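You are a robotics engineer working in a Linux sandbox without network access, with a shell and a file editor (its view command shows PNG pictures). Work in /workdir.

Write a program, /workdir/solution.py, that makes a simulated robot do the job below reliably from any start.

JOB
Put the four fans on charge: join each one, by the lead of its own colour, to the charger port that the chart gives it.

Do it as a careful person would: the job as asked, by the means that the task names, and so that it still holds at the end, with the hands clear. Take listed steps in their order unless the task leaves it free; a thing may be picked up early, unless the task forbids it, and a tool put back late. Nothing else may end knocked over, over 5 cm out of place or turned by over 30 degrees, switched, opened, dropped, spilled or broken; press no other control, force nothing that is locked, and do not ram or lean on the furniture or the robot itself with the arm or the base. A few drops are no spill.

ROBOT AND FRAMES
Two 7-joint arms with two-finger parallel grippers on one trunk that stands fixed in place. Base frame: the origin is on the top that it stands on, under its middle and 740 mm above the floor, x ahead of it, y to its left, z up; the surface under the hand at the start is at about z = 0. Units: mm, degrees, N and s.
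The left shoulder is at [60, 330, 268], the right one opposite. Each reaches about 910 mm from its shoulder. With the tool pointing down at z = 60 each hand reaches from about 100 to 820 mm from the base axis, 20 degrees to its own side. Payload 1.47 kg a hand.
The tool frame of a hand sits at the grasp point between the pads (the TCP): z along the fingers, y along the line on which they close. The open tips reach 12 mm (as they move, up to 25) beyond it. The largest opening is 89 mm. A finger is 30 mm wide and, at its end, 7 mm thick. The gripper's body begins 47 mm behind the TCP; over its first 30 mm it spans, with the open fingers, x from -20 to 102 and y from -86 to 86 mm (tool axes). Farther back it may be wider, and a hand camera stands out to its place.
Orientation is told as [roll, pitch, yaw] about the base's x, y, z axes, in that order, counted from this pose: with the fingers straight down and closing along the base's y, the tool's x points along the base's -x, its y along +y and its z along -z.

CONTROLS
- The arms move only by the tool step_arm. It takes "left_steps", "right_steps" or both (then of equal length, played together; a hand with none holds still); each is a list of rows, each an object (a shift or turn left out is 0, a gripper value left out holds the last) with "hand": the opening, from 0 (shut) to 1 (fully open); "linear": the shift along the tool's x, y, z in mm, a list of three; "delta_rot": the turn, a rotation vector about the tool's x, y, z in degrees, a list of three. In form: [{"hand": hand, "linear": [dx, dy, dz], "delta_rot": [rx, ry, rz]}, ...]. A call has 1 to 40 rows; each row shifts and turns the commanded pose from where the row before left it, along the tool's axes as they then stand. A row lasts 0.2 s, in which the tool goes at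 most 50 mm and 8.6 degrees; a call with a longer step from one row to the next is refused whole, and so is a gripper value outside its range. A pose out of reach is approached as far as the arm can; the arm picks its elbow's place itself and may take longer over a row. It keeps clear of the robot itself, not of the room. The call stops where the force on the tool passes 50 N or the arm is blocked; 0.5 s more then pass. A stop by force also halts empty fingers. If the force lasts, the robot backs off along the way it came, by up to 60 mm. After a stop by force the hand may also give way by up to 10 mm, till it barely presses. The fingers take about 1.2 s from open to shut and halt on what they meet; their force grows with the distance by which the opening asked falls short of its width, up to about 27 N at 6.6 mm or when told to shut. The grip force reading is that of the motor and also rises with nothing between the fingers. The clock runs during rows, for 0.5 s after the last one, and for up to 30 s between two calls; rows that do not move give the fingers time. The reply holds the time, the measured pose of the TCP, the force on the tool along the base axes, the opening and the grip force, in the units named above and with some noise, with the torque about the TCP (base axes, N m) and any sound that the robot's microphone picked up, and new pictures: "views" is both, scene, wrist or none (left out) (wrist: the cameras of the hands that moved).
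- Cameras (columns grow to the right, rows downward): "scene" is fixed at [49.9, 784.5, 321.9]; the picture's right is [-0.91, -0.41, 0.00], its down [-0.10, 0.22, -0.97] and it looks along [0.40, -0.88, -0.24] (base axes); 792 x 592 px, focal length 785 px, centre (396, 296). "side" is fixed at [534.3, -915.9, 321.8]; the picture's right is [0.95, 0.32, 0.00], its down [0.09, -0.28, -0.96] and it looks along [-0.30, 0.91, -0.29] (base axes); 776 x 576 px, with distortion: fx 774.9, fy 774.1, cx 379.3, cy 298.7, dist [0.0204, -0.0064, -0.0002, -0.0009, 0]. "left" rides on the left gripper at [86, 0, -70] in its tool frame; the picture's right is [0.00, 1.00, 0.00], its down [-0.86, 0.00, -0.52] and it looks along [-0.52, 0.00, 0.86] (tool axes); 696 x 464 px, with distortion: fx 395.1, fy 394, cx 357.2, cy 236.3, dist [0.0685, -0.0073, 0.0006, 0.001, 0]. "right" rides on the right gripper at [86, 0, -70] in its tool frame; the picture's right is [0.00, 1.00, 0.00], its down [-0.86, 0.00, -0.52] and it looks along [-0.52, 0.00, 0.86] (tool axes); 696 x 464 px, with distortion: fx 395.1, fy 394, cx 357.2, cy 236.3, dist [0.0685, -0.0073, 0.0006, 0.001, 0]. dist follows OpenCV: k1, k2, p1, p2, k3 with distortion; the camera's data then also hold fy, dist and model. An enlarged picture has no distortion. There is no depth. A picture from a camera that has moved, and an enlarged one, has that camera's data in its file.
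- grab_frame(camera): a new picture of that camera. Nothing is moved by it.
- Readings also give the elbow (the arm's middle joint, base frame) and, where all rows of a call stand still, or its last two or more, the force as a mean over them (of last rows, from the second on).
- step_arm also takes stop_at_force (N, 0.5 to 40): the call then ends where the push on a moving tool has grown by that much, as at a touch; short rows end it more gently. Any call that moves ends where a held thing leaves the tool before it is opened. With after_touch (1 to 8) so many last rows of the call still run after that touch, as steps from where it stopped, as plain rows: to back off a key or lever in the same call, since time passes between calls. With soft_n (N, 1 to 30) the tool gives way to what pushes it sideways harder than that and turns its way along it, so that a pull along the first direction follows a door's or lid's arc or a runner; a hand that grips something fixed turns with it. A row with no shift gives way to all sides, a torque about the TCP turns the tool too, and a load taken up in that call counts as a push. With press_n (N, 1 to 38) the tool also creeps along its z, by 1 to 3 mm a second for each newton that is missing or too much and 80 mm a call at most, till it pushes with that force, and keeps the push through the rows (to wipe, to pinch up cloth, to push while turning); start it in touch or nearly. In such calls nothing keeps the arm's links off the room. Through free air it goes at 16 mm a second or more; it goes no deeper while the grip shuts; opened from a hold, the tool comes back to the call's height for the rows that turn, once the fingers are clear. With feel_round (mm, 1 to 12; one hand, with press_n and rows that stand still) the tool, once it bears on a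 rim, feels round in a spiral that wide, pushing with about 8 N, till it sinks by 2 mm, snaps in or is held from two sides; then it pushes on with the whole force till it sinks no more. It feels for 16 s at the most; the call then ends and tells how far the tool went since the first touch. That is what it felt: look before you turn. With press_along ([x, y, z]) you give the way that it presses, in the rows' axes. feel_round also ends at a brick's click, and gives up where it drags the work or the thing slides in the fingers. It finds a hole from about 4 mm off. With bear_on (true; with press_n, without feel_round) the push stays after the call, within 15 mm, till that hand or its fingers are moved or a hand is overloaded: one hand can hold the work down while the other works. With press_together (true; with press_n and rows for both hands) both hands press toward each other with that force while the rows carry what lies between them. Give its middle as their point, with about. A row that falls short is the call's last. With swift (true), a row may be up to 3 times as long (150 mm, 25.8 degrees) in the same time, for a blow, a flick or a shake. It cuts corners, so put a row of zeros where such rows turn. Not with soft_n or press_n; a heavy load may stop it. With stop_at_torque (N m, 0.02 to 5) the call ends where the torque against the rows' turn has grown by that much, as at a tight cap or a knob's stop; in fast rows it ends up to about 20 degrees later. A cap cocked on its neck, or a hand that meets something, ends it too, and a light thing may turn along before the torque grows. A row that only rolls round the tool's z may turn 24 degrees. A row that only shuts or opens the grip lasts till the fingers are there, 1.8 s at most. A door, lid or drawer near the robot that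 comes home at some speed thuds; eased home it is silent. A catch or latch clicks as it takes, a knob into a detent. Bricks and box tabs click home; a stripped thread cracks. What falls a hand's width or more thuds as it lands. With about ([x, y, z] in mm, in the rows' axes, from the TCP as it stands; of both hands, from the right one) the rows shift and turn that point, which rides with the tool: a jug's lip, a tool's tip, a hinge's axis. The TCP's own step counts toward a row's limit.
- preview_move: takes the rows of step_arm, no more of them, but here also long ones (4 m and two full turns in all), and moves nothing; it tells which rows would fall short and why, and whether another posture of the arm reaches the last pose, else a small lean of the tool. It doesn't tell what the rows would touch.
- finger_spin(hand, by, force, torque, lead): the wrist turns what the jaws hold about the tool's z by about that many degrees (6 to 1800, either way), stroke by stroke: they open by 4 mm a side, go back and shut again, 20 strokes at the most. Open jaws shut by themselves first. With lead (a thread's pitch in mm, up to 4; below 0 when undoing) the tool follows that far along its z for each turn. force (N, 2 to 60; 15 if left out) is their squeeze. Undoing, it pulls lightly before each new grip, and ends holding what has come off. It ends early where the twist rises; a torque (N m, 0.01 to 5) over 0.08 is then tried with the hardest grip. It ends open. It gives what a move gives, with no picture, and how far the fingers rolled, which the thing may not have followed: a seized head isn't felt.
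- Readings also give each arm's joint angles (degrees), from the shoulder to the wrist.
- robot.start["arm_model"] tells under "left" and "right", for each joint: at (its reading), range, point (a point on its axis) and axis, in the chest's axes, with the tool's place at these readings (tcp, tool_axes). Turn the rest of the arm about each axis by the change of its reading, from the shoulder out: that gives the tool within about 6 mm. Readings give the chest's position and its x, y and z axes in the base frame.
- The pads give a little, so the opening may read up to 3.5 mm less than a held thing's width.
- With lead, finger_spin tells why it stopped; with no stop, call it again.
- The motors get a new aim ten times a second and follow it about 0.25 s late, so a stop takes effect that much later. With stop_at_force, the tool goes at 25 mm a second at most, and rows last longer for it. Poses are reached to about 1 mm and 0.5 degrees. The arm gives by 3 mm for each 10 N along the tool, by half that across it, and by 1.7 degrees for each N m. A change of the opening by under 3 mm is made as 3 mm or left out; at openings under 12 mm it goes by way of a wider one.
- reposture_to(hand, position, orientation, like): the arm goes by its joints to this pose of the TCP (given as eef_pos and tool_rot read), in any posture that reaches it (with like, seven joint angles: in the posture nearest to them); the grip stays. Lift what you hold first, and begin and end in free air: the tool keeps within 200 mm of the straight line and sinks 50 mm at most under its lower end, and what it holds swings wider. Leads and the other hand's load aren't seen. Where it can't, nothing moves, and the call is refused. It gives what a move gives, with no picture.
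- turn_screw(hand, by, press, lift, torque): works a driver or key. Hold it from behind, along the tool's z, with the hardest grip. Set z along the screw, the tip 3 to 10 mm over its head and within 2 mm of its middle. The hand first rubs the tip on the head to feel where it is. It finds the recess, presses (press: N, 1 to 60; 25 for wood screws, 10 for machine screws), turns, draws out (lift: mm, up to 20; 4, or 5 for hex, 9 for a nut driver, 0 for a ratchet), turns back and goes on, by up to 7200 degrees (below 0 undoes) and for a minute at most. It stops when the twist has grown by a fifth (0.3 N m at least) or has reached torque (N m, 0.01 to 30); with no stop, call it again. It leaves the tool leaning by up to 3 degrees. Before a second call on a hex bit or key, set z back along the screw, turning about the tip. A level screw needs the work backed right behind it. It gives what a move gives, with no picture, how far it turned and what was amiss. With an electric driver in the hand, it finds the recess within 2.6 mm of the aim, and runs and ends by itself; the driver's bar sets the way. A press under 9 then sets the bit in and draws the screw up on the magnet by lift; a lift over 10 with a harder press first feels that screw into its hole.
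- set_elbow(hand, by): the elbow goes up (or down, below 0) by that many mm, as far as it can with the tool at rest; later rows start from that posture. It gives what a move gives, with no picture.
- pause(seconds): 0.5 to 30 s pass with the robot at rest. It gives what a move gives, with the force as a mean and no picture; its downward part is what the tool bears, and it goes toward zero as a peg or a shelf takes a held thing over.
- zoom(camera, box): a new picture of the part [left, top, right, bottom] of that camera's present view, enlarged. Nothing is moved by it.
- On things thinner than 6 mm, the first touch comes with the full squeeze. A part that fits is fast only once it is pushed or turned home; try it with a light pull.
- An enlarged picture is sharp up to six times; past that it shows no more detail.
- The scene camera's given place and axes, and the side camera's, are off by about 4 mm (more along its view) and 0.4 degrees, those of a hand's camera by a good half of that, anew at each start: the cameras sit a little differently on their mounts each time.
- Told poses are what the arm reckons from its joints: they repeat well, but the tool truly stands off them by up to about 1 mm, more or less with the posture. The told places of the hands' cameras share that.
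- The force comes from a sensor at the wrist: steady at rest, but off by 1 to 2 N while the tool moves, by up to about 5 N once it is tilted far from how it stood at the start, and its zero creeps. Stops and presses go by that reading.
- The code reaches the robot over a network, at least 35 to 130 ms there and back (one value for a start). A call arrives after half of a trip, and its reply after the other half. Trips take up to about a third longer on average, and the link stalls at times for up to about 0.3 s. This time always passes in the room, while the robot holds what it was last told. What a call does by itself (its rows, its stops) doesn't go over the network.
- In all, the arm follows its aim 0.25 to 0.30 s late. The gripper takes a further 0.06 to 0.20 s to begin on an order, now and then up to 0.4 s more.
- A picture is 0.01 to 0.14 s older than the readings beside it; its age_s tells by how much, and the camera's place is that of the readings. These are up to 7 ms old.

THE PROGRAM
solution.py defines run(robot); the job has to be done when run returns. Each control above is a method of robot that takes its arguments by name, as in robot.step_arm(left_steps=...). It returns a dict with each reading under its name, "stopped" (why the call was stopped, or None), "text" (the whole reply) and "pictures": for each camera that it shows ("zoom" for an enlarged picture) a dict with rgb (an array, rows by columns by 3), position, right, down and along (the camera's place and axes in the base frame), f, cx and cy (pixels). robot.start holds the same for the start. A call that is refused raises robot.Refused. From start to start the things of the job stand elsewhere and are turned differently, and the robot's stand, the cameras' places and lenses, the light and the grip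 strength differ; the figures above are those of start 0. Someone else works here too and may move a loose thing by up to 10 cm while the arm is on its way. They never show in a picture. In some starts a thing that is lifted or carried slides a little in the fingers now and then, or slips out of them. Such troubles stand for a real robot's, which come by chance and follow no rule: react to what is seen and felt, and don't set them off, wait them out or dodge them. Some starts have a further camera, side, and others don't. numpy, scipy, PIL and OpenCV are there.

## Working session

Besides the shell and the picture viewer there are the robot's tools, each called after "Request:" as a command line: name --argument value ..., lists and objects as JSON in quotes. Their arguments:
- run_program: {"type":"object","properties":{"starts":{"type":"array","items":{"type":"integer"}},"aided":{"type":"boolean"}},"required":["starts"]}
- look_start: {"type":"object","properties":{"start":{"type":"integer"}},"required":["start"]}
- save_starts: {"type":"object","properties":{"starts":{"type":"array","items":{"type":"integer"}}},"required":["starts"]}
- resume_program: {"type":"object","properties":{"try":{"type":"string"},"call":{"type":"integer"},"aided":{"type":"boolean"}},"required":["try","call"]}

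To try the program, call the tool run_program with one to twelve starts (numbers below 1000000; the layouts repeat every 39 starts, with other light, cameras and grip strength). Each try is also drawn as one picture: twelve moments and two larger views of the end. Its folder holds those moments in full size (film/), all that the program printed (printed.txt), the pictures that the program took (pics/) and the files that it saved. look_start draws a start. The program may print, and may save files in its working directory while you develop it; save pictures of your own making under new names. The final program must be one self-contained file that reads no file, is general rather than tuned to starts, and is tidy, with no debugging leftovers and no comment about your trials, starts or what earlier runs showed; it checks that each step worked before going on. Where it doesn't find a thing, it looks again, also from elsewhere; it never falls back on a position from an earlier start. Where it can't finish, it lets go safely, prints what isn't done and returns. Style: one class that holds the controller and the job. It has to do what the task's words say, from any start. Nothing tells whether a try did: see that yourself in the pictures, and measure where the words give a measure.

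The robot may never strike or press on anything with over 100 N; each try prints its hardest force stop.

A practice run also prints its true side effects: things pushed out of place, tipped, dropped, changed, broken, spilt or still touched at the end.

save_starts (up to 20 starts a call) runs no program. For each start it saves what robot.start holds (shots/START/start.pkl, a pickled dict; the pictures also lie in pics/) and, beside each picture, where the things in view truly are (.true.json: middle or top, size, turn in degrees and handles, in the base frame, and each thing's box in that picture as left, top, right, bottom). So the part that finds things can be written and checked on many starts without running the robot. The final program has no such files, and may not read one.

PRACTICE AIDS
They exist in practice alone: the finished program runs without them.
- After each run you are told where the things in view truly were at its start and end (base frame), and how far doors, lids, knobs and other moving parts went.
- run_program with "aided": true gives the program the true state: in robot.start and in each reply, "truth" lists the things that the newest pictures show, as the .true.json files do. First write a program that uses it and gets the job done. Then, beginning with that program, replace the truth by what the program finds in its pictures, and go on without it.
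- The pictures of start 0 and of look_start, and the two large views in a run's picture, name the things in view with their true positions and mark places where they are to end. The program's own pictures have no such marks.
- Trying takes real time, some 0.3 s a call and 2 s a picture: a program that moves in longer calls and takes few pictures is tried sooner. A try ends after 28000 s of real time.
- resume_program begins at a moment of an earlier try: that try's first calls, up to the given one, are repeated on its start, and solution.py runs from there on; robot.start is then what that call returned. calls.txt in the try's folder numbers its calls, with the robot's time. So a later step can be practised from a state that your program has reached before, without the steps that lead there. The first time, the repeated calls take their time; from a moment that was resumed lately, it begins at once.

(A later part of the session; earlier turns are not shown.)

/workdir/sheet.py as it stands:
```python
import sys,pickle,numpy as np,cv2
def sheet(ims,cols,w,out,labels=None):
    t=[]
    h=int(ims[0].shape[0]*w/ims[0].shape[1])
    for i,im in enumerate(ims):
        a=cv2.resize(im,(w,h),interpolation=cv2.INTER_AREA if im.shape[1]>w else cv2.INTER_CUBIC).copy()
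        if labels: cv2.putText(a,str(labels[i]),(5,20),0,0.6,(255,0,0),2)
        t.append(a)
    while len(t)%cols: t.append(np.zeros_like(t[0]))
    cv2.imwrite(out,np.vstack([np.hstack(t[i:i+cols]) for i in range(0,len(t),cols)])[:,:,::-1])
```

Request:
run_program --starts '[39058,10259,20832,51375,49881,41444,21763,14847,1721,12718,2481,43354]' --aided false

```text
start 39058: the program ran to its end; ended at 1026 s after 736 calls; force stops 0; side effects: none; picture: runs/035_start39058/film.png
truly, at the start (base frame, mm): pink charging lead middle [484.0, 467.0, 2.0]; large pink plug middle [353.0, 449.0, 5.0], turned -72.0 degrees; small pink plug middle [369.0, 404.0, 5.0], turned -72.0 degrees; teal charging lead middle [419.0, 298.0, 2.0]; large teal plug middle [303.0, 333.0, 5.0], turned -115.0 degrees; small teal plug middle [283.0, 289.0, 5.0], turned -115.0 degrees; yellow charging lead middle [268.0, -236.0, 2.0]; large yellow plug middle [144.0, -187.0, 5.0], turned -101.0 degrees; small yellow plug middle [136.0, -235.0, 5.0], turned -101.0 degrees; blue charging lead middle [399.0, -359.0, 2.0]; large blue plug middle [267.0, -341.0, 5.0], turned -87.0 degrees; small blue plug middle [271.0, -389.0, 5.0], turned -87.0 degrees; blue hand fan middle [442.0, -109.0, 31.0], turned -90.0 degrees; pink hand fan middle [442.0, 209.0, 31.0], turned -90.0 degrees; yellow hand fan middle [442.0, -3.0, 31.0], turned -90.0 degrees; teal hand fan middle [442.0, 103.0, 31.0], turned -90.0 degrees
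truly, at the end (base frame, mm): pink charging lead middle [383.0, 163.0, 71.0]; large pink plug middle [272.0, 104.0, 45.0], turned 91.0 degrees; small pink plug middle [431.0, 208.0, 58.0], turned 89.0 degrees; teal charging lead middle [388.0, 163.0, 65.0]; large teal plug middle [271.0, 140.0, 45.0], turned -90.0 degrees; small teal plug middle [431.0, 104.0, 58.0], turned 90.0 degrees; yellow charging lead middle [357.0, 4.0, 62.0]; large yellow plug middle [272.0, -40.0, 45.0], turned 89.0 degrees; small yellow plug middle [432.0, -3.0, 58.0], turned -91.0 degrees; blue charging lead middle [296.0, -31.0, 62.0]; large blue plug middle [272.0, 32.0, 45.0], turned 89.0 degrees; small blue plug middle [431.0, -109.0, 58.0], turned 89.0 degrees
All four fans are on charge.

start 10259: the program ran to its end; ended at 925 s after 715 calls; force stops 0; side effects: none; picture: runs/035_start10259/film.png
truly, at the start (base frame, mm): pink charging lead middle [281.0, 445.0, 2.0]; large pink plug middle [152.0, 417.0, 5.0], turned -67.0 degrees; small pink plug middle [171.0, 373.0, 5.0], turned -67.0 degrees; teal charging lead middle [267.0, 325.0, 2.0]; large teal plug middle [146.0, 269.0, 5.0], turned -55.0 degrees; small teal plug middle [175.0, 231.0, 5.0], turned -55.0 degrees; yellow charging lead middle [239.0, -70.0, 14.0]; large yellow plug middle [123.0, -127.0, 5.0], turned -54.0 degrees; small yellow plug middle [152.0, -165.0, 5.0], turned -54.0 degrees; blue charging lead middle [492.0, -275.0, 2.0]; large blue plug middle [364.0, -237.0, 5.0], turned -96.0 degrees; small blue plug middle [361.0, -285.0, 5.0], turned -96.0 degrees; blue hand fan middle [442.0, -109.0, 31.0], turned -90.0 degrees; yellow hand fan middle [442.0, -3.0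, 31.0], turned -90.0 degrees; teal hand fan middle [442.0, 103.0, 31.0], turned -90.0 degrees; pink hand fan middle [442.0, 209.0, 31.0], turned -90.0 degrees
truly, at the end (base frame, mm): pink charging lead middle [388.0, 100.0, 62.0]; large pink plug middle [272.0, 104.0, 46.0], turned 90.0 degrees; small pink plug middle [430.0, 208.0, 58.0], turned 91.0 degrees; teal charging lead middle [350.0, 139.0, 55.0]; large teal plug middle [272.0, 140.0, 45.0], turned 90.0 degrees; small teal plug middle [433.0, 103.0, 58.0], turned -87.0 degrees; yellow charging lead middle [348.0, 46.0, 54.0]; large yellow plug middle [272.0, -41.0, 45.0], turned -90.0 degrees; small yellow plug middle [432.0, -4.0, 58.0], turned -90.0 degrees; blue charging lead middle [371.0, 15.0, 74.0]; large blue plug middle [272.0, 32.0, 45.0], turned 90.0 degrees; small blue plug middle [431.0, -109.0, 58.0], turned 90.0 degrees
All four fans are on charge.

start 20832: the program ran to its end; ended at 1651 s after 1186 calls; force stops 0; side effects: none; picture: runs/035_start20832/film.png
truly, at the start (base frame, mm): pink charging lead middle [301.0, 536.0, 2.0]; large pink plug middle [178.0, 486.0, 5.0], turned -57.0 degrees; small pink plug middle [205.0, 446.0, 5.0], turned -57.0 degrees; teal charging lead middle [384.0, 307.0, 2.0]; large teal plug middle [255.0, 340.0, 5.0], turned -94.0 degrees; small teal plug middle [253.0, 292.0, 5.0], turned -94.0 degrees; yellow charging lead middle [304.0, -313.0, 3.0]; large yellow plug middle [192.0, -241.0, 5.0], turned -108.0 degrees; small yellow plug middle [176.0, -287.0, 5.0], turned -110.0 degrees; blue charging lead middle [304.0, -320.0, 3.0]; large blue plug middle [178.0, -346.0, 5.0], turned -78.0 degrees; small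 blue plug middle [190.0, -389.0, 5.0], turned -73.0 degrees; blue hand fan middle [442.0, -109.0, 31.0], turned -90.0 degrees; yellow hand fan middle [442.0, -3.0, 31.0], turned -90.0 degrees; pink hand fan middle [442.0, 209.0, 31.0], turned -90.0 degrees; teal hand fan middle [442.0, 103.0, 31.0], turned -90.0 degrees
truly, at the end (base frame, mm): pink charging lead middle [345.0, 208.0, 80.0]; large pink plug middle [272.0, 105.0, 45.0], turned 91.0 degrees; small pink plug middle [397.0, 309.0, 54.0], turned 65.0 degrees; teal charging lead middle [370.0, 117.0, 64.0]; large teal plug middle [272.0, 140.0, 46.0], turned 91.0 degrees; small teal plug middle [433.0, 103.0, 58.0], turned 91.0 degrees; yellow charging lead middle [363.0, -46.0, 42.0]; large yellow plug middle [271.0, -40.0, 45.0], turned 90.0 degrees; small yellow plug middle [431.0, -4.0, 58.0], turned -91.0 degrees; blue charging lead middle [320.0, -48.0, 49.0]; large blue plug middle [272.0, 32.0, 45.0], turned 90.0 degrees; small blue plug middle [431.0, -109.0, 58.0], turned 90.0 degrees; pink hand fan middle [405.0, 297.0, 30.0], turned -117.0 degrees
All four fans are on charge.

start 51375: the program ran to its end; ended at 875 s after 665 calls; force stops 0; side effects: none; picture: runs/035_start51375/film.png
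truly, at the start (base frame, mm): pink charging lead middle [370.0, 560.0, 2.0]; large pink plug middle [238.0, 551.0, 5.0], turned -76.0 degrees; small pink plug middle [251.0, 504.0, 5.0], turned -76.0 degrees; teal charging lead middle [359.0, 358.0, 2.0]; large teal plug middle [253.0, 414.0, 5.0], turned -127.0 degrees; small teal plug middle [225.0, 375.0, 5.0], turned -127.0 degrees; yellow charging lead middle [268.0, -116.0, 2.0]; large yellow plug middle [169.0, -26.0, 5.0], turned -111.0 degrees; small yellow plug middle [152.0, -71.0, 5.0], turned -111.0 degrees; blue charging lead middle [446.0, -201.0, 2.0]; large blue plug middle [327.0, -259.0, 5.0], turned -54.0 degrees; small blue plug middle [357.0, -297.0, 5.0], turned -54.0 degrees; pink hand fan middle [442.0, 259.0, 31.0], turned -90.0 degrees; blue hand fan middle [442.0, -59.0, 31.0], turned -90.0 degrees; yellow hand fan middle [442.0, 47.0, 31.0], turned -90.0 degrees; teal hand fan middle [442.0, 153.0, 31.0], turned -90.0 degrees
truly, at the end (base frame, mm): pink charging lead middle [380.0, 152.0, 63.0]; large pink plug middle [272.0, 154.0, 45.0], turned 91.0 degrees; small pink plug middle [431.0, 259.0, 58.0], turned 90.0 degrees; teal charging lead middle [379.0, 221.0, 64.0]; large teal plug middle [272.0, 188.0, 46.0], turned 90.0 degrees; small teal plug middle [431.0, 153.0, 58.0], turned -90.0 degrees; yellow charging lead middle [375.0, -1.0, 68.0]; large yellow plug middle [271.0, 10.0, 45.0], turned 90.0 degrees; small yellow plug middle [431.0, 47.0, 58.0], turned -89.0 degrees; blue charging lead middle [370.0, 16.0, 79.0]; large blue plug middle [272.0, 82.0, 45.0], turned -91.0 degrees; small blue plug middle [431.0, -59.0, 58.0], turned 90.0 degrees; pink hand fan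 middle [440.0, 259.0, 31.0], turned -90.0 degrees
All four fans are on charge.

start 49881: the program ran to its end; ended at 1382 s after 977 calls; force stops 0; side effects: none; picture: runs/035_start49881/film.png
truly, at the start (base frame, mm): pink charging lead middle [272.0, 248.0, 2.0]; large pink plug middle [161.0, 266.0, 5.0], turned -117.0 degrees; small pink plug middle [140.0, 223.0, 5.0], turned -117.0 degrees; teal charging lead middle [300.0, 158.0, 2.0]; large teal plug middle [219.0, 134.0, 5.0], turned -124.0 degrees; small teal plug middle [193.0, 94.0, 5.0], turned -124.0 degrees; yellow charging lead middle [344.0, -215.0, 18.0]; large yellow plug middle [217.0, -244.0, 5.0], turned -64.0 degrees; small yellow plug middle [239.0, -287.0, 5.0], turned -64.0 degrees; blue charging lead middle [473.0, -387.0, 2.0]; large blue plug middle [342.0, -408.0, 5.0], turned -71.0 degrees; small blue plug middle [359.0, -453.0, 5.0], turned -71.0 degrees; pink hand fan middle [442.0, 109.0, 31.0], turned -90.0 degrees; teal hand fan middle [442.0, 3.0, 31.0], turned -90.0 degrees; blue hand fan middle [442.0, -209.0, 31.0], turned -90.0 degrees; port chart middle [667.0, -26.0, 133.0], turned -90.0 degrees
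truly, at the end (base frame, mm): pink charging lead middle [338.0, 117.0, 52.0]; large pink plug middle [271.0, 4.0, 45.0], turned -91.0 degrees; small pink plug middle [431.0, 109.0, 59.0], turned -90.0 degrees; teal charging lead middle [327.0, 30.0, 53.0]; large teal plug middle [272.0, 39.0, 46.0], turned 90.0 degrees; small teal plug middle [431.0, 3.0, 58.0], turned -88.0 degrees; yellow charging lead middle [326.0, -142.0, 82.0]; large yellow plug middle [272.0, -140.0, 45.0], turned 90.0 degrees; small yellow plug middle [431.0, -103.0, 58.0], turned 90.0 degrees; blue charging lead middle [328.0, -127.0, 76.0]; large blue plug middle [272.0, -68.0, 45.0], turned -91.0 degrees; small blue plug middle [430.0, -208.0, 58.0], turned 89.0 degrees
All four fans are on charge.

start 41444: the program ran to its end; ended at 902 s after 674 calls; force stops 0; side effects: none; picture: runs/035_start41444/film.png
truly, at the start (base frame, mm): pink charging lead middle [372.0, 448.0, 2.0]; large pink plug middle [244.0, 484.0, 5.0], turned -95.0 degrees; small pink plug middle [241.0, 436.0, 5.0], turned -95.0 degrees; teal charging lead middle [345.0, 323.0, 2.0]; large teal plug middle [219.0, 345.0, 5.0], turned -98.0 degrees; small teal plug middle [213.0, 297.0, 5.0], turned -98.0 degrees; yellow charging lead middle [444.0, -223.0, 2.0]; large yellow plug middle [311.0, -217.0, 5.0], turned -82.0 degrees; small yellow plug middle [319.0, -264.0, 5.0], turned -82.0 degrees; blue charging lead middle [301.0, -299.0, 2.0]; large blue plug middle [209.0, -203.0, 5.0], turned -125.0 degrees; small blue plug middle [183.0, -244.0, 5.0], turned -125.0 degrees; blue hand fan middle [442.0, -109.0, 31.0], turned -90.0 degrees; yellow hand fan middle [442.0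, -3.0, 31.0], turned -90.0 degrees; pink hand fan middle [442.0, 209.0, 31.0], turned -90.0 degrees; teal hand fan middle [442.0, 103.0, 31.0], turned -90.0 degrees
truly, at the end (base frame, mm): pink charging lead middle [379.0, 94.0, 61.0]; large pink plug middle [272.0, 104.0, 45.0], turned 90.0 degrees; small pink plug middle [431.0, 208.0, 58.0], turned 91.0 degrees; teal charging lead middle [378.0, 172.0, 62.0]; large teal plug middle [272.0, 139.0, 46.0], turned 90.0 degrees; small teal plug middle [431.0, 104.0, 58.0], turned -89.0 degrees; yellow charging lead middle [349.0, -17.0, 57.0]; large yellow plug middle [272.0, -40.0, 45.0], turned 90.0 degrees; small yellow plug middle [431.0, -3.0, 58.0], turned 91.0 degrees; blue charging lead middle [356.0, -48.0, 51.0]; large blue plug middle [272.0, 32.0, 45.0], turned 90.0 degrees; small blue plug middle [430.0, -109.0, 58.0], turned -91.0 degrees
All four fans are on charge.

start 21763: the program ran to its end; ended at 886 s after 672 calls; force stops 0; side effects: none; picture: runs/035_start21763/film.png
truly, at the start (base frame, mm): pink charging lead middle [457.0, 465.0, 2.0]; large pink plug middle [326.0, 483.0, 5.0], turned -87.0 degrees; small pink plug middle [329.0, 435.0, 5.0], turned -87.0 degrees; teal charging lead middle [298.0, 284.0, 2.0]; large teal plug middle [173.0, 249.0, 5.0], turned -71.0 degrees; small teal plug middle [190.0, 205.0, 5.0], turned -71.0 degrees; yellow charging lead middle [301.0, -274.0, 2.0]; large yellow plug middle [184.0, -212.0, 5.0], turned -108.0 degrees; small yellow plug middle [171.0, -258.0, 5.0], turned -108.0 degrees; blue charging lead middle [302.0, -363.0, 2.0]; large blue plug middle [170.0, -346.0, 5.0], turned -87.0 degrees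; small blue plug middle [174.0, -394.0, 5.0], turned -87.0 degrees; pink hand fan middle [442.0, 209.0, 31.0], turned -90.0 degrees; blue hand fan middle [442.0, -109.0, 31.0], turned -90.0 degrees; teal hand fan middle [442.0, 103.0, 31.0], turned -90.0 degrees; yellow hand fan middle [442.0, -3.0, 31.0], turned -90.0 degrees
truly, at the end (base frame, mm): pink charging lead middle [379.0, 95.0, 63.0]; large pink plug middle [272.0, 105.0, 46.0], turned 91.0 degrees; small pink plug middle [431.0, 209.0, 58.0], turned 91.0 degrees; teal charging lead middle [348.0, 140.0, 53.0]; large teal plug middle [272.0, 140.0, 46.0], turned 90.0 degrees; small teal plug middle [431.0, 103.0, 59.0], turned -89.0 degrees; yellow charging lead middle [369.0, -7.0, 53.0]; large yellow plug middle [271.0, -40.0, 46.0], turned -89.0 degrees; small yellow plug middle [431.0, -3.0, 58.0], turned -90.0 degrees; blue charging lead middle [350.0, -49.0, 51.0]; large blue plug middle [273.0, 32.0, 45.0], turned 89.0 degrees; small blue plug middle [430.0, -109.0, 58.0], turned -91.0 degrees
All four fans are on charge.

start 14847: the program ran to its end; ended at 985 s after 744 calls; force stops 0; side effects: none; picture: runs/035_start14847/film.png
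truly, at the start (base frame, mm): pink charging lead middle [385.0, 526.0, 2.0]; large pink plug middle [264.0, 472.0, 5.0], turned -56.0 degrees; small pink plug middle [292.0, 434.0, 5.0], turned -56.0 degrees; teal charging lead middle [465.0, 434.0, 2.0]; large teal plug middle [346.0, 376.0, 5.0], turned -53.0 degrees; small teal plug middle [376.0, 338.0, 5.0], turned -53.0 degrees; yellow charging lead middle [295.0, -275.0, 2.0]; large yellow plug middle [183.0, -244.0, 5.0], turned -119.0 degrees; small yellow plug middle [161.0, -287.0, 5.0], turned -119.0 degrees; blue charging lead middle [511.0, -310.0, 2.0]; large blue plug middle [378.0, -299.0, 5.0], turned -84.0 degrees; small blue plug middle [385.0, -347.0, 5.0], turned -84.0 degrees; blue hand fan middle [442.0, -109.0, 31.0], turned -90.0 degrees; yellow hand fan middle [442.0, -3.0, 31.0], turned -90.0 degrees; pink hand fan middle [442.0, 209.0, 31.0], turned -90.0 degrees; teal hand fan middle [442.0, 103.0, 31.0], turned -90.0 degrees
truly, at the end (base frame, mm): pink charging lead middle [352.0, 105.0, 63.0]; large pink plug middle [272.0, 104.0, 45.0], turned 90.0 degrees; small pink plug middle [431.0, 208.0, 58.0], turned 89.0 degrees; teal charging lead middle [385.0, 165.0, 68.0]; large teal plug middle [272.0, 139.0, 45.0], turned 90.0 degrees; small teal plug middle [431.0, 103.0, 58.0], turned -89.0 degrees; yellow charging lead middle [313.0, 33.0, 57.0]; large yellow plug middle [272.0, -40.0, 45.0], turned 90.0 degrees; small yellow plug middle [431.0, -4.0, 58.0], turned -90.0 degrees; blue charging lead middle [372.0, -35.0, 81.0]; large blue plug middle [273.0, 32.0, 45.0], turned -91.0 degrees; small blue plug middle [430.0, -109.0, 58.0], turned 89.0 degrees
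All four fans are on charge.

start 1721: the program ran to its end; ended at 977 s after 733 calls; force stops 0; side effects: none; picture: runs/035_start1721/film.png
truly, at the start (base frame, mm): pink charging lead middle [424.0, 292.0, 3.0]; large pink plug middle [295.0, 322.0, 5.0], turned -94.0 degrees; small pink plug middle [294.0, 275.0, 5.0], turned -87.0 degrees; teal charging lead middle [364.0, 227.0, 2.0]; large teal plug middle [236.0, 188.0, 5.0], turned -63.0 degrees; small teal plug middle [261.0, 147.0, 5.0], turned -63.0 degrees; yellow charging lead middle [330.0, -389.0, 3.0]; large yellow plug middle [220.0, -322.0, 5.0], turned -107.0 degrees; small yellow plug middle [198.0, -365.0, 5.0], turned -105.0 degrees; blue charging lead middle [331.0, -438.0, 3.0]; large blue plug middle [196.0, -450.0, 5.0], turned -80.0 degrees; small blue plug middle [217.0, -494.0, 5.0], turned -76.0 degrees; pink hand fan middle [392.0, 59.0, 31.0], turned -90.0 degrees; teal hand fan middle [392.0, -47.0, 31.0], turned -90.0 degrees; yellow hand fan middle [392.0, -153.0, 31.0], turned -90.0 degrees; port chart middle [612.0, -125.0, 133.0], turned -91.0 degrees
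truly, at the end (base frame, mm): pink charging lead middle [310.0, -13.0, 58.0]; large pink plug middle [222.0, -45.0, 45.0], turned 90.0 degrees; small pink plug middle [381.0, 60.0, 58.0], turned -89.0 degrees; teal charging lead middle [346.0, 12.0, 73.0]; large teal plug middle [223.0, -10.0, 45.0], turned 90.0 degrees; small teal plug middle [382.0, -46.0, 58.0], turned -89.0 degrees; yellow charging lead middle [276.0, -160.0, 63.0]; large yellow plug middle [222.0, -190.0, 45.0], turned -90.0 degrees; small yellow plug middle [380.0, -153.0, 58.0], turned 90.0 degrees; blue charging lead middle [279.0, -210.0, 49.0]; large blue plug middle [222.0, -118.0, 46.0], turned 90.0 degrees; small blue plug middle [380.0, -258.0, 58.0], turned 89.0 degrees; blue hand fan middle [390.0, -259.0, 31.0], turned -90.0 degrees
All four fans are on charge.

start 12718: the program ran to its end; ended at 1375 s after 949 calls; force stops 0; side effects: none; picture: runs/035_start12718/film.png
truly, at the start (base frame, mm): pink charging lead middle [392.0, 456.0, 2.0]; large pink plug middle [260.0, 452.0, 5.0], turned -78.0 degrees; small pink plug middle [271.0, 405.0, 5.0], turned -78.0 degrees; teal charging lead middle [432.0, 341.0, 2.0]; large teal plug middle [300.0, 353.0, 5.0], turned -85.0 degrees; small teal plug middle [306.0, 305.0, 5.0], turned -85.0 degrees; yellow charging lead middle [368.0, -194.0, 2.0]; large yellow plug middle [249.0, -133.0, 5.0], turned -74.0 degrees; small yellow plug middle [263.0, -179.0, 5.0], turned -74.0 degrees; blue charging lead middle [345.0, -342.0, 2.0]; large blue plug middle [213.0, -351.0, 5.0], turned -75.0 degrees; small blue plug middle [226.0, -397.0, 5.0], turned -75.0 degrees; blue hand fan middle [442.0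, -109.0, 31.0], turned -90.0 degrees; pink hand fan middle [442.0, 209.0, 31.0], turned -90.0 degrees; yellow hand fan middle [442.0, -3.0, 31.0], turned -90.0 degrees; teal hand fan middle [442.0, 103.0, 31.0], turned -90.0 degrees
truly, at the end (base frame, mm): pink charging lead middle [352.0, 103.0, 68.0]; large pink plug middle [272.0, 104.0, 45.0], turned 90.0 degrees; small pink plug middle [431.0, 208.0, 58.0], turned 89.0 degrees; teal charging lead middle [397.0, 161.0, 75.0]; large teal plug middle [273.0, 140.0, 45.0], turned 90.0 degrees; small teal plug middle [430.0, 103.0, 58.0], turned -90.0 degrees; yellow charging lead middle [330.0, 44.0, 55.0]; large yellow plug middle [272.0, -40.0, 45.0], turned 90.0 degrees; small yellow plug middle [431.0, -4.0, 58.0], turned 93.0 degrees; blue charging lead middle [296.0, -32.0, 61.0]; large blue plug middle [272.0, 32.0, 45.0], turned 89.0 degrees; small blue plug middle [431.0, -109.0, 58.0], turned 90.0 degrees
All four fans are on charge.

start 2481: the program ran to its end; ended at 937 s after 729 calls; force stops 0; side effects: none; picture: runs/035_start2481/film.png
truly, at the start (base frame, mm): pink charging lead middle [271.0, 363.0, 2.0]; large pink plug middle [154.0, 299.0, 5.0], turned -51.0 degrees; small pink plug middle [185.0, 263.0, 5.0], turned -51.0 degrees; teal charging lead middle [507.0, 200.0, 2.0]; large teal plug middle [379.0, 234.0, 5.0], turned -95.0 degrees; small teal plug middle [377.0, 186.0, 5.0], turned -95.0 degrees; yellow charging lead middle [362.0, -370.0, 2.0]; large yellow plug middle [228.0, -344.0, 5.0], turned -80.0 degrees; small yellow plug middle [238.0, -391.0, 5.0], turned -80.0 degrees; blue charging lead middle [393.0, -492.0, 2.0]; large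 blue plug middle [262.0, -476.0, 5.0], turned -87.0 degrees; small blue plug middle [266.0, -524.0, 5.0], turned -87.0 degrees; pink hand fan middle [442.0, 59.0, 31.0], turned -90.0 degrees; teal hand fan middle [442.0, -47.0, 31.0], turned -90.0 degrees; yellow hand fan middle [442.0, -153.0, 31.0], turned -90.0 degrees; port chart middle [671.0, -100.0, 133.0], turned -90.0 degrees
truly, at the end (base frame, mm): pink charging lead middle [351.0, 65.0, 52.0]; large pink plug middle [273.0, -46.0, 45.0], turned -91.0 degrees; small pink plug middle [431.0, 59.0, 58.0], turned -89.0 degrees; teal charging lead middle [367.0, -16.0, 53.0]; large teal plug middle [273.0, -10.0, 45.0], turned 90.0 degrees; small teal plug middle [431.0, -47.0, 58.0], turned -89.0 degrees; yellow charging lead middle [323.0, -99.0, 65.0]; large yellow plug middle [272.0, -190.0, 45.0], turned 90.0 degrees; small yellow plug middle [431.0, -153.0, 58.0], turned 91.0 degrees; blue charging lead middle [296.0, -179.0, 60.0]; large blue plug middle [271.0, -118.0, 46.0], turned 90.0 degrees; small blue plug middle [430.0, -259.0, 58.0], turned 90.0 degrees; blue hand fan middle [440.0, -259.0, 31.0], turned -90.0 degrees
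All four fans are on charge.

start 43354: the program ran to its end; ended at 1311 s after 983 calls; force stops 0; side effects: none; picture: runs/035_start43354/film.png
truly, at the start (base frame, mm): pink charging lead middle [282.0, 291.0, 2.0]; large pink plug middle [184.0, 295.0, 5.0], turned -124.0 degrees; small pink plug middle [159.0, 255.0, 5.0], turned -124.0 degrees; teal charging lead middle [347.0, 266.0, 2.0]; large teal plug middle [223.0, 220.0, 5.0], turned -59.0 degrees; small teal plug middle [248.0, 179.0, 5.0], turned -59.0 degrees; yellow charging lead middle [375.0, -250.0, 2.0]; large yellow plug middle [239.0, -259.0, 5.0], turned -56.0 degrees; small yellow plug middle [267.0, -298.0, 5.0], turned -56.0 degrees; blue charging lead middle [475.0, -361.0, 2.0]; large blue plug middle [349.0, -401.0, 5.0], turned -62.0 degrees; small blue plug middle [373.0, -443.0, 5.0], turned -62.0 degrees; blue hand fan middle [442.0, -159.0, 31.0], turned -90.0 degrees; yellow hand fan middle [442.0, -53.0, 31.0], turned -90.0 degrees; pink hand fan middle [442.0, 159.0, 31.0], turned -90.0 degrees; teal hand fan middle [442.0, 53.0, 31.0], turned -90.0 degrees
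truly, at the end (base frame, mm): pink charging lead middle [336.0, 161.0, 57.0]; large pink plug middle [271.0, 54.0, 45.0], turned -91.0 degrees; small pink plug middle [431.0, 160.0, 58.0], turned -90.0 degrees; teal charging lead middle [388.0, 140.0, 60.0]; large teal plug middle [272.0, 90.0, 45.0], turned -90.0 degrees; small teal plug middle [432.0, 54.0, 58.0], turned -89.0 degrees; yellow charging lead middle [338.0, -1.0, 57.0]; large yellow plug middle [272.0, -91.0, 45.0], turned -91.0 degrees; small yellow plug middle [430.0, -54.0, 59.0], turned 91.0 degrees; blue charging lead middle [312.0, -104.0, 54.0]; large blue plug middle [271.0, -18.0, 45.0], turned 90.0 degrees; small blue plug middle [430.0, -159.0, 58.0], turned 90.0 degrees
All four fans are on charge.
```

View /workdir/runs/035_start20832/film.png

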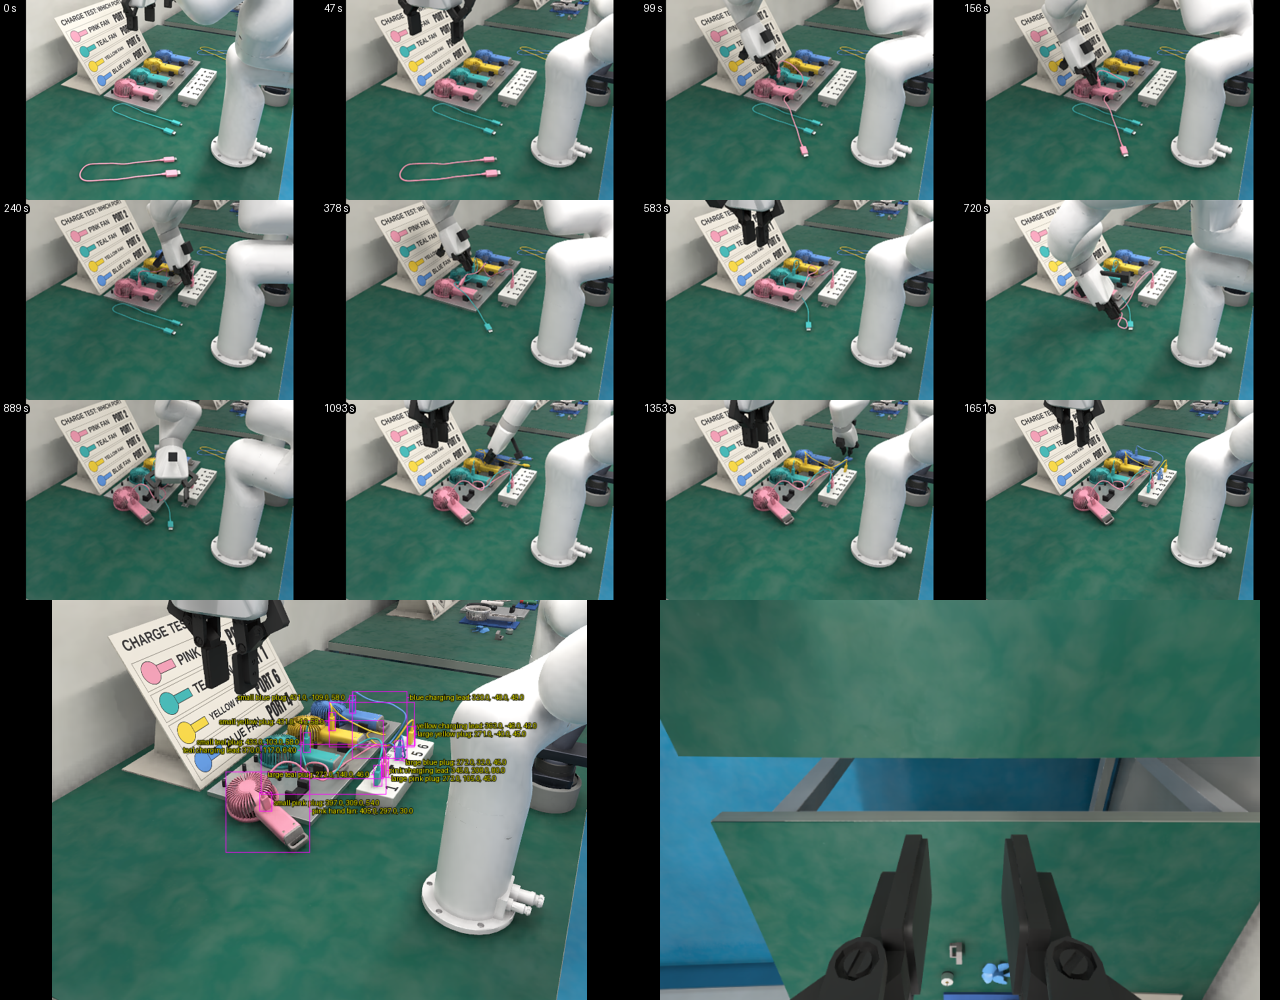

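```bash
cd /workdir; ls runs/035_start20832/film; ls runs/035_start20832/pics | grep png | sort -n | tr '\n' ' '; grep -nE "heard|stopped" runs/035_start20832/calls.txt | cut -c1-220 | head -40; head -5 runs/035_start20832/calls.txt | cut -c1-300
```

```text
00_0s.png
01_47s.png
02_99s.png
03_156s.png
04_240s.png
05_378s.png
06_583s.png
07_720s.png
08_889s.png
09_1093s.png
10_1353s.png
11_1651s.png
000_left.png 000_right.png 000_scene.png 000_side.png 006_left.png 013_right.png 019_left.png 024_left.png 029_left.png 034_right.png 036_zoom.png 038_zoom.png 040_zoom.png 043_zoom.png 045_zoom.png 050_left.png 058_zoom.png 063_zoom.png 078_zoom.png 085_zoom.png 089_zoom.png 092_zoom.png 111_zoom.png 155_left.png 162_zoom.png 167_zoom.png 181_zoom.png 188_zoom.png 191_zoom.png 195_zoom.png 200_zoom.png 230_left.png 237_zoom.png 241_zoom.png 253_zoom.png 259_zoom.png 263_zoom.png 266_zoom.png 283_zoom.png 304_zoom.png 323_zoom.png 343_zoom.png 401_left.png 403_zoom.png 405_zoom.png 407_zoom.png 413_right.png 415_zoom.png 417_zoom.png 422_left.png 425_left.png 429_left.png 432_left.png 435_left.png 439_left.png 443_left.png 448_left.png 452_left.png 457_left.png 464_right.png 467_right.png 472_right.png 476_right.png 480_right.png 484_right.png 489_right.png 498_left.png 501_left.png 504_left.png 531_left.png 537_zoom.png 541_zoom.png 564_left.png 568_left.png 573_zoom.png 577_zoom.png 588_zoom.png 595_zoom.png 598_zoom.png 601_zoom.png 617_zoom.png 652_left.png 658_zoom.png 662_zoom.png 675_zoom.png 681_zoom.png 684_zoom.png 687_zoom.png 690_zoom.png 718_right.png 723_zoom.png 727_zoom.png 741_zoom.png 747_zoom.png 750_zoom.png 753_zoom.png 769_zoom.png 879_right.png 882_right.png 887_zoom.png 891_zoom.png 898_zoom.png 902_zoom.png 915_zoom.png 922_zoom.png 925_zoom.png 928_zoom.png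 933_zoom.png 963_right.png 966_right.png 971_right.png 975_right.png 979_right.png 983_right.png 989_zoom.png 993_zoom.png 999_zoom.png 1003_zoom.png 1009_zoom.png 1013_zoom.png 1026_zoom.png 1030_zoom.png 1036_zoom.png 1040_zoom.png 1062_right.png 1069_zoom.png 1073_zoom.png 1086_zoom.png 1092_zoom.png 1095_zoom.png 1098_zoom.png 1112_zoom.png 1142_right.png 1148_zoom.png 1152_zoom.png 1164_zoom.png 1170_zoom.png 1173_zoom.png 1176_zoom.png 1179_zoom.png 1213_left.png 1215_zoom.png 1217_zoom.png 1219_zoom.png 1221_zoom.png 1223_zoom.png 1225_zoom.png 1227_zoom.png 1229_zoom.png 1235_right.png 1237_zoom.png 1239_zoom.png 1241_zoom.png 1243_zoom.png 1245_zoom.png 1247_zoom.png 1249_zoom.png 1251_zoom.png 1 1.9 s reposture_to
2 3.0 s reposture_to
3 4.5 s reposture_to
4 5.6 s pause
5 5.6 s grab_frame
```

```bash
cd /workdir; python - <<'E'
import cv2,glob
from sheet import sheet
d='runs/035_start20832/pics/'
fs=sorted(glob.glob(d+'*.png'), key=lambda f:int(f.split('/')[-1].split('_')[0]))
sel=[f for f in fs if any(f.split('/')[-1].startswith(x) for x in '230 253 266 283 304 323 343 401 403 405 407 422 425 429 498 501 504 531 537 541 564 568 573 588'.split())]
sheet([cv2.imread(f)[:,:,::-1] for f in sel],4,430,'v/o.png',[f.split('/')[-1][:9] for f in sel])
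E
sed -n 325,570p runs/035_start20832/calls.txt | awk '{printf "%s:%s:%s ", $1,$2,substr($4,1,4)}'
```

```text
325:458.9:step 326:460.1:step 327:461.3:step 328:462.5:step 329:463.7:step 330:464.9:step 331:466.1:step 332:467.3:step 333:468.5:step 334:469.7:step 335:470.9:step 336:472.1:step 337:473.3:step 338:474.5:step 339:475.7:step 340:476.9:step 341:478.1:step 342:479.3:step 343:480.5:step 344:481.7:step 345:482.9:step 346:484.1:step 347:485.2:step 348:486.4:step 349:487.6:step 350:488.8:step 351:490.2:step 352:491.4:step 353:494.3:repo 354:496.0:repo 355:497.1:paus 356:497.2:grab 357:498.3:paus 358:498.4:zoom 359:499.8:paus 360:499.9:zoom 361:501.1:paus 362:501.1:zoom 363:503.2:repo 364:504.1:repo 365:505.7:repo 366:507.2:repo 367:508.3:paus 368:508.4:grab 369:509.5:paus 370:509.6:zoom 371:510.8:paus 372:510.9:zoom 373:512.7:repo 374:514.7:repo 375:516.7:repo 376:517.8:paus 377:517.8:grab 378:520.0:repo 379:521.1:paus 380:521.1:grab 381:525.0:repo 382:526.0:paus 383:526.1:grab 384:529.2:repo 385:530.3:paus 386:530.4:grab 387:534.7:repo 388:535.8:paus 389:535.9:grab 390:539.2:repo 391:540.2:repo 392:541.3:paus 393:541.4:grab 394:545.2:repo 395:547.2:repo 396:548.2:paus 397:548.3:grab 398:550.4:repo 399:551.8:repo 400:552.8:paus 401:552.9:grab 402:557.0:repo 403:558.5:repo 404:559.6:paus 405:559.7:grab 406:561.9:repo 407:563.4:repo 408:565.3:repo 409:566.4:paus 410:566.5:grab 411:570.7:repo 412:572.3:repo 413:573.6:repo 414:574.7:repo 415:577.4:repo 416:578.4:paus 417:578.5:grab 418:580.3:repo 419:581.4:paus 420:581.5:grab 421:583.4:repo 422:585.1:repo 423:586.2:paus 424:586.3:grab 425:589.9:repo 426:592.1:repo 427:593.2:paus 428:593.3:grab 429:595.5:repo 430:596.8:repo 431:597.9:paus 432:597.9:grab 433:602.3:repo 434:603.7:repo 435:604.8:paus 436:604.9:grab 437:607.1:repo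 438:608.6:repo 439:609.6:repo 440:610.6:paus 441:610.7:grab 442:616.5:repo 443:618.1:repo 444:619.4:repo 445:620.3:repo 446:624.6:repo 447:627.3:repo 448:628.4:paus 449:628.5:grab 450:629.9:repo 451:631.0:paus 452:631.0:grab 453:632.3:repo 454:633.4:paus 455:633.5:grab 456:637.5:step 457:639.0:repo 458:640.4:repo 459:641.4:repo 460:642.2:step 461:645.3:step 462:646.5:step 463:647.7:step 464:649.1:step 465:653.3:step 466:654.1:step 467:655.5:step 468:656.6:step 469:671.2:step 470:675.6:step 471:680.8:step 472:681.7:step 473:682.7:step 474:683.5:step 475:684.7:step 476:686.2:repo 477:687.3:repo 478:688.1:repo 479:689.2:paus 480:689.3:grab 481:693.9:step 482:695.1:repo 483:696.3:repo 484:697.3:repo 485:698.4:paus 486:698.5:zoom 487:700.5:step 488:701.7:step 489:702.8:paus 490:703.0:zoom 491:704.0:step 492:705.6:step 493:707.5:step 494:710.6:step 495:711.8:step 496:713.1:step 497:714.5:step 498:716.7:step 499:717.5:step 500:718.7:step 501:719.7:step 502:745.8:step 503:748.3:step 504:749.1:step 505:750.3:step 506:751.1:step 507:752.3:step 508:754.0:repo 509:755.3:repo 510:756.3:repo 511:757.4:paus 512:757.5:grab 513:760.8:repo 514:761.9:paus 515:762.0:grab 516:764.3:step 517:769.7:repo 518:771.9:repo 519:772.9:paus 520:773.0:zoom 521:774.7:step 522:775.9:step 523:777.0:paus 524:777.0:zoom 525:778.3:step 526:779.7:step 527:781.3:step 528:784.4:step 529:785.8:step 530:788.3:step 531:789.1:step 532:790.3:step 533:792.4:step 534:793.5:paus 535:793.6:zoom 536:796.4:repo 537:799.4:repo 538:801.0:repo 539:801.8:step 540:802.9:paus 541:803.0:zoom 542:806.5:step 543:807.6:paus 544:807.7:zoom 545:808.6:step 546:809.7:paus 547:809.8:zoom 548:812.1:step 549:813.3:step 550:814.5:step 551:815.5:step 552:816.9:step 553:818.7:step 554:820.5:step 555:822.3:step 556:824.1:step 557:825.5:step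 558:826.4:step 559:827.6:step 560:828.8:step 561:830.0:step 562:831.1:paus 563:831.2:zoom 564:832.5:step 565:833.7:step 566:834.9:step 567:836.1:step 568:837.3:step 569:838.5:step 570:839.7:step 
```

View /workdir/v/o.png

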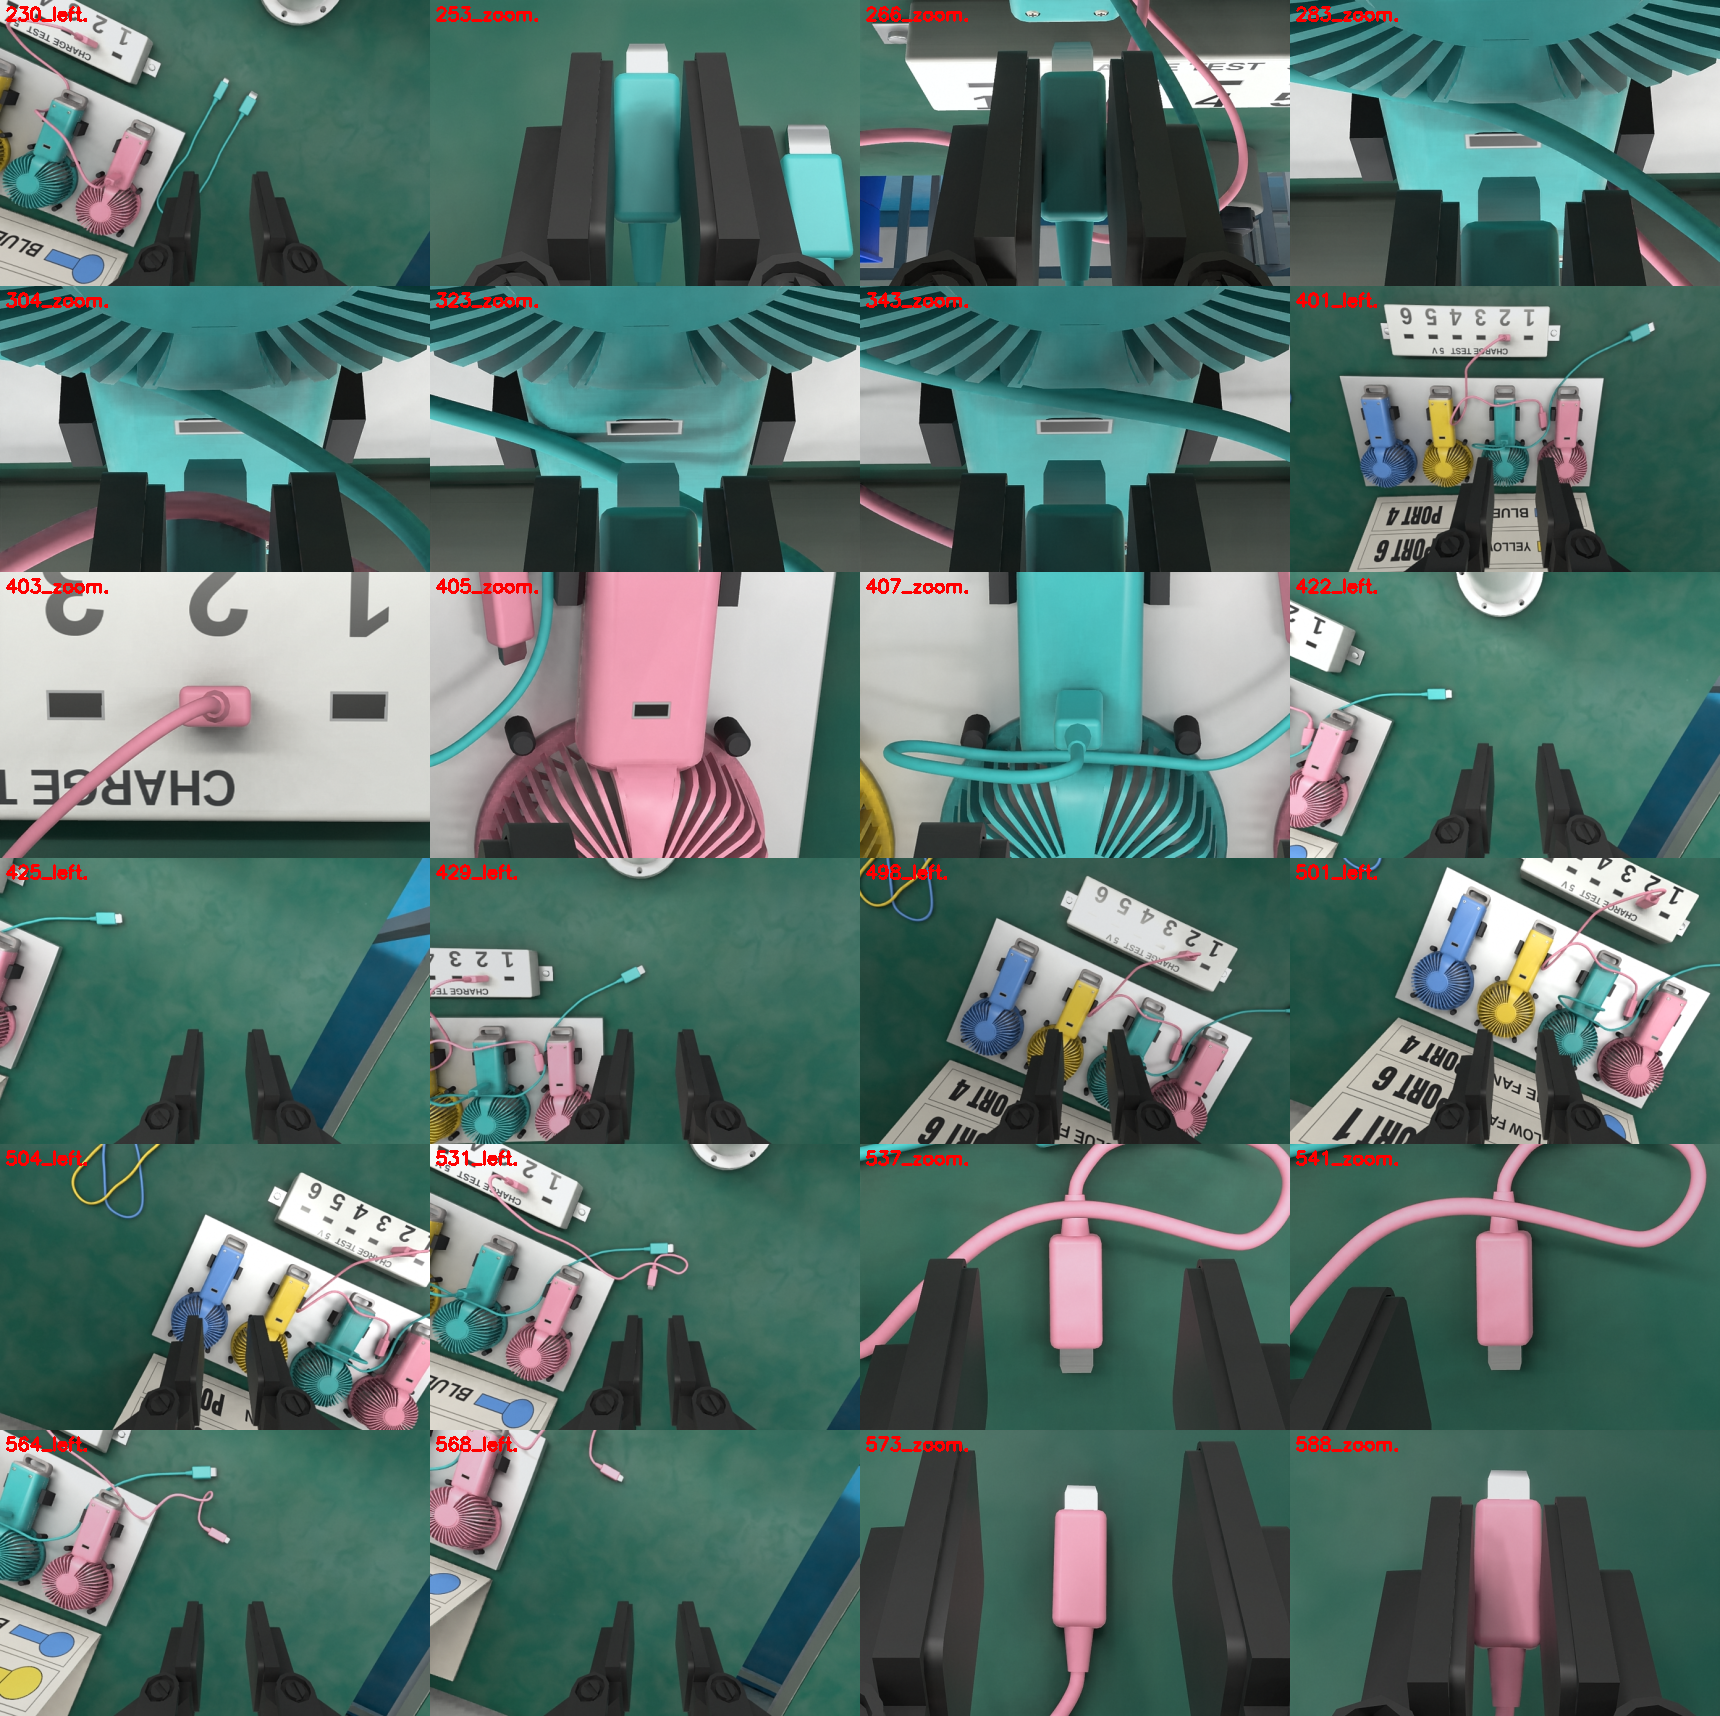

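```bash
cd /workdir; python - <<'E'
import cv2,glob
from sheet import sheet
d='runs/035_start20832/pics/'
fs=sorted(glob.glob(d+'*.png'), key=lambda f:int(f.split('/')[-1].split('_')[0]))
sel=[f for f in fs if any(f.split('/')[-1].startswith(x) for x in '564_ 595_ 598_ 601_ 617_ 652_ 1213_ 1223_ 1225_ 1235_'.split())]+['runs/035_start20832/film/07_720s.png','runs/035_start20832/film/08_889s.png']
sheet([cv2.imread(f)[:,:,::-1] for f in sel],3,600,'v/o.png',[f.split('/')[-1][:9] for f in sel])
E
sed -n 560,606p runs/035_start20832/calls.txt | awk '{printf "%s:%s:%s ", $1,$2,substr($4,1,4)}'
```

```text
560:828.8:step 561:830.0:step 562:831.1:paus 563:831.2:zoom 564:832.5:step 565:833.7:step 566:834.9:step 567:836.1:step 568:837.3:step 569:838.5:step 570:839.7:step 571:840.9:step 572:842.1:step 573:843.3:step 574:844.5:step 575:845.7:step 576:846.9:step 577:848.0:step 578:849.3:step 579:850.5:step 580:851.6:step 581:852.8:step 582:854.0:step 583:855.2:step 584:856.4:step 585:857.6:step 586:858.8:step 587:860.0:step 588:861.2:step 589:862.4:step 590:863.4:step 591:864.8:step 592:866.0:step 593:867.8:repo 594:869.0:repo 595:869.9:repo 596:871.0:paus 597:871.0:grab 598:874.0:step 599:877.0:repo 600:880.3:repo 601:882.0:repo 602:883.1:paus 603:883.2:zoom 604:885.0:step 605:886.2:step 606:887.3:paus 
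```

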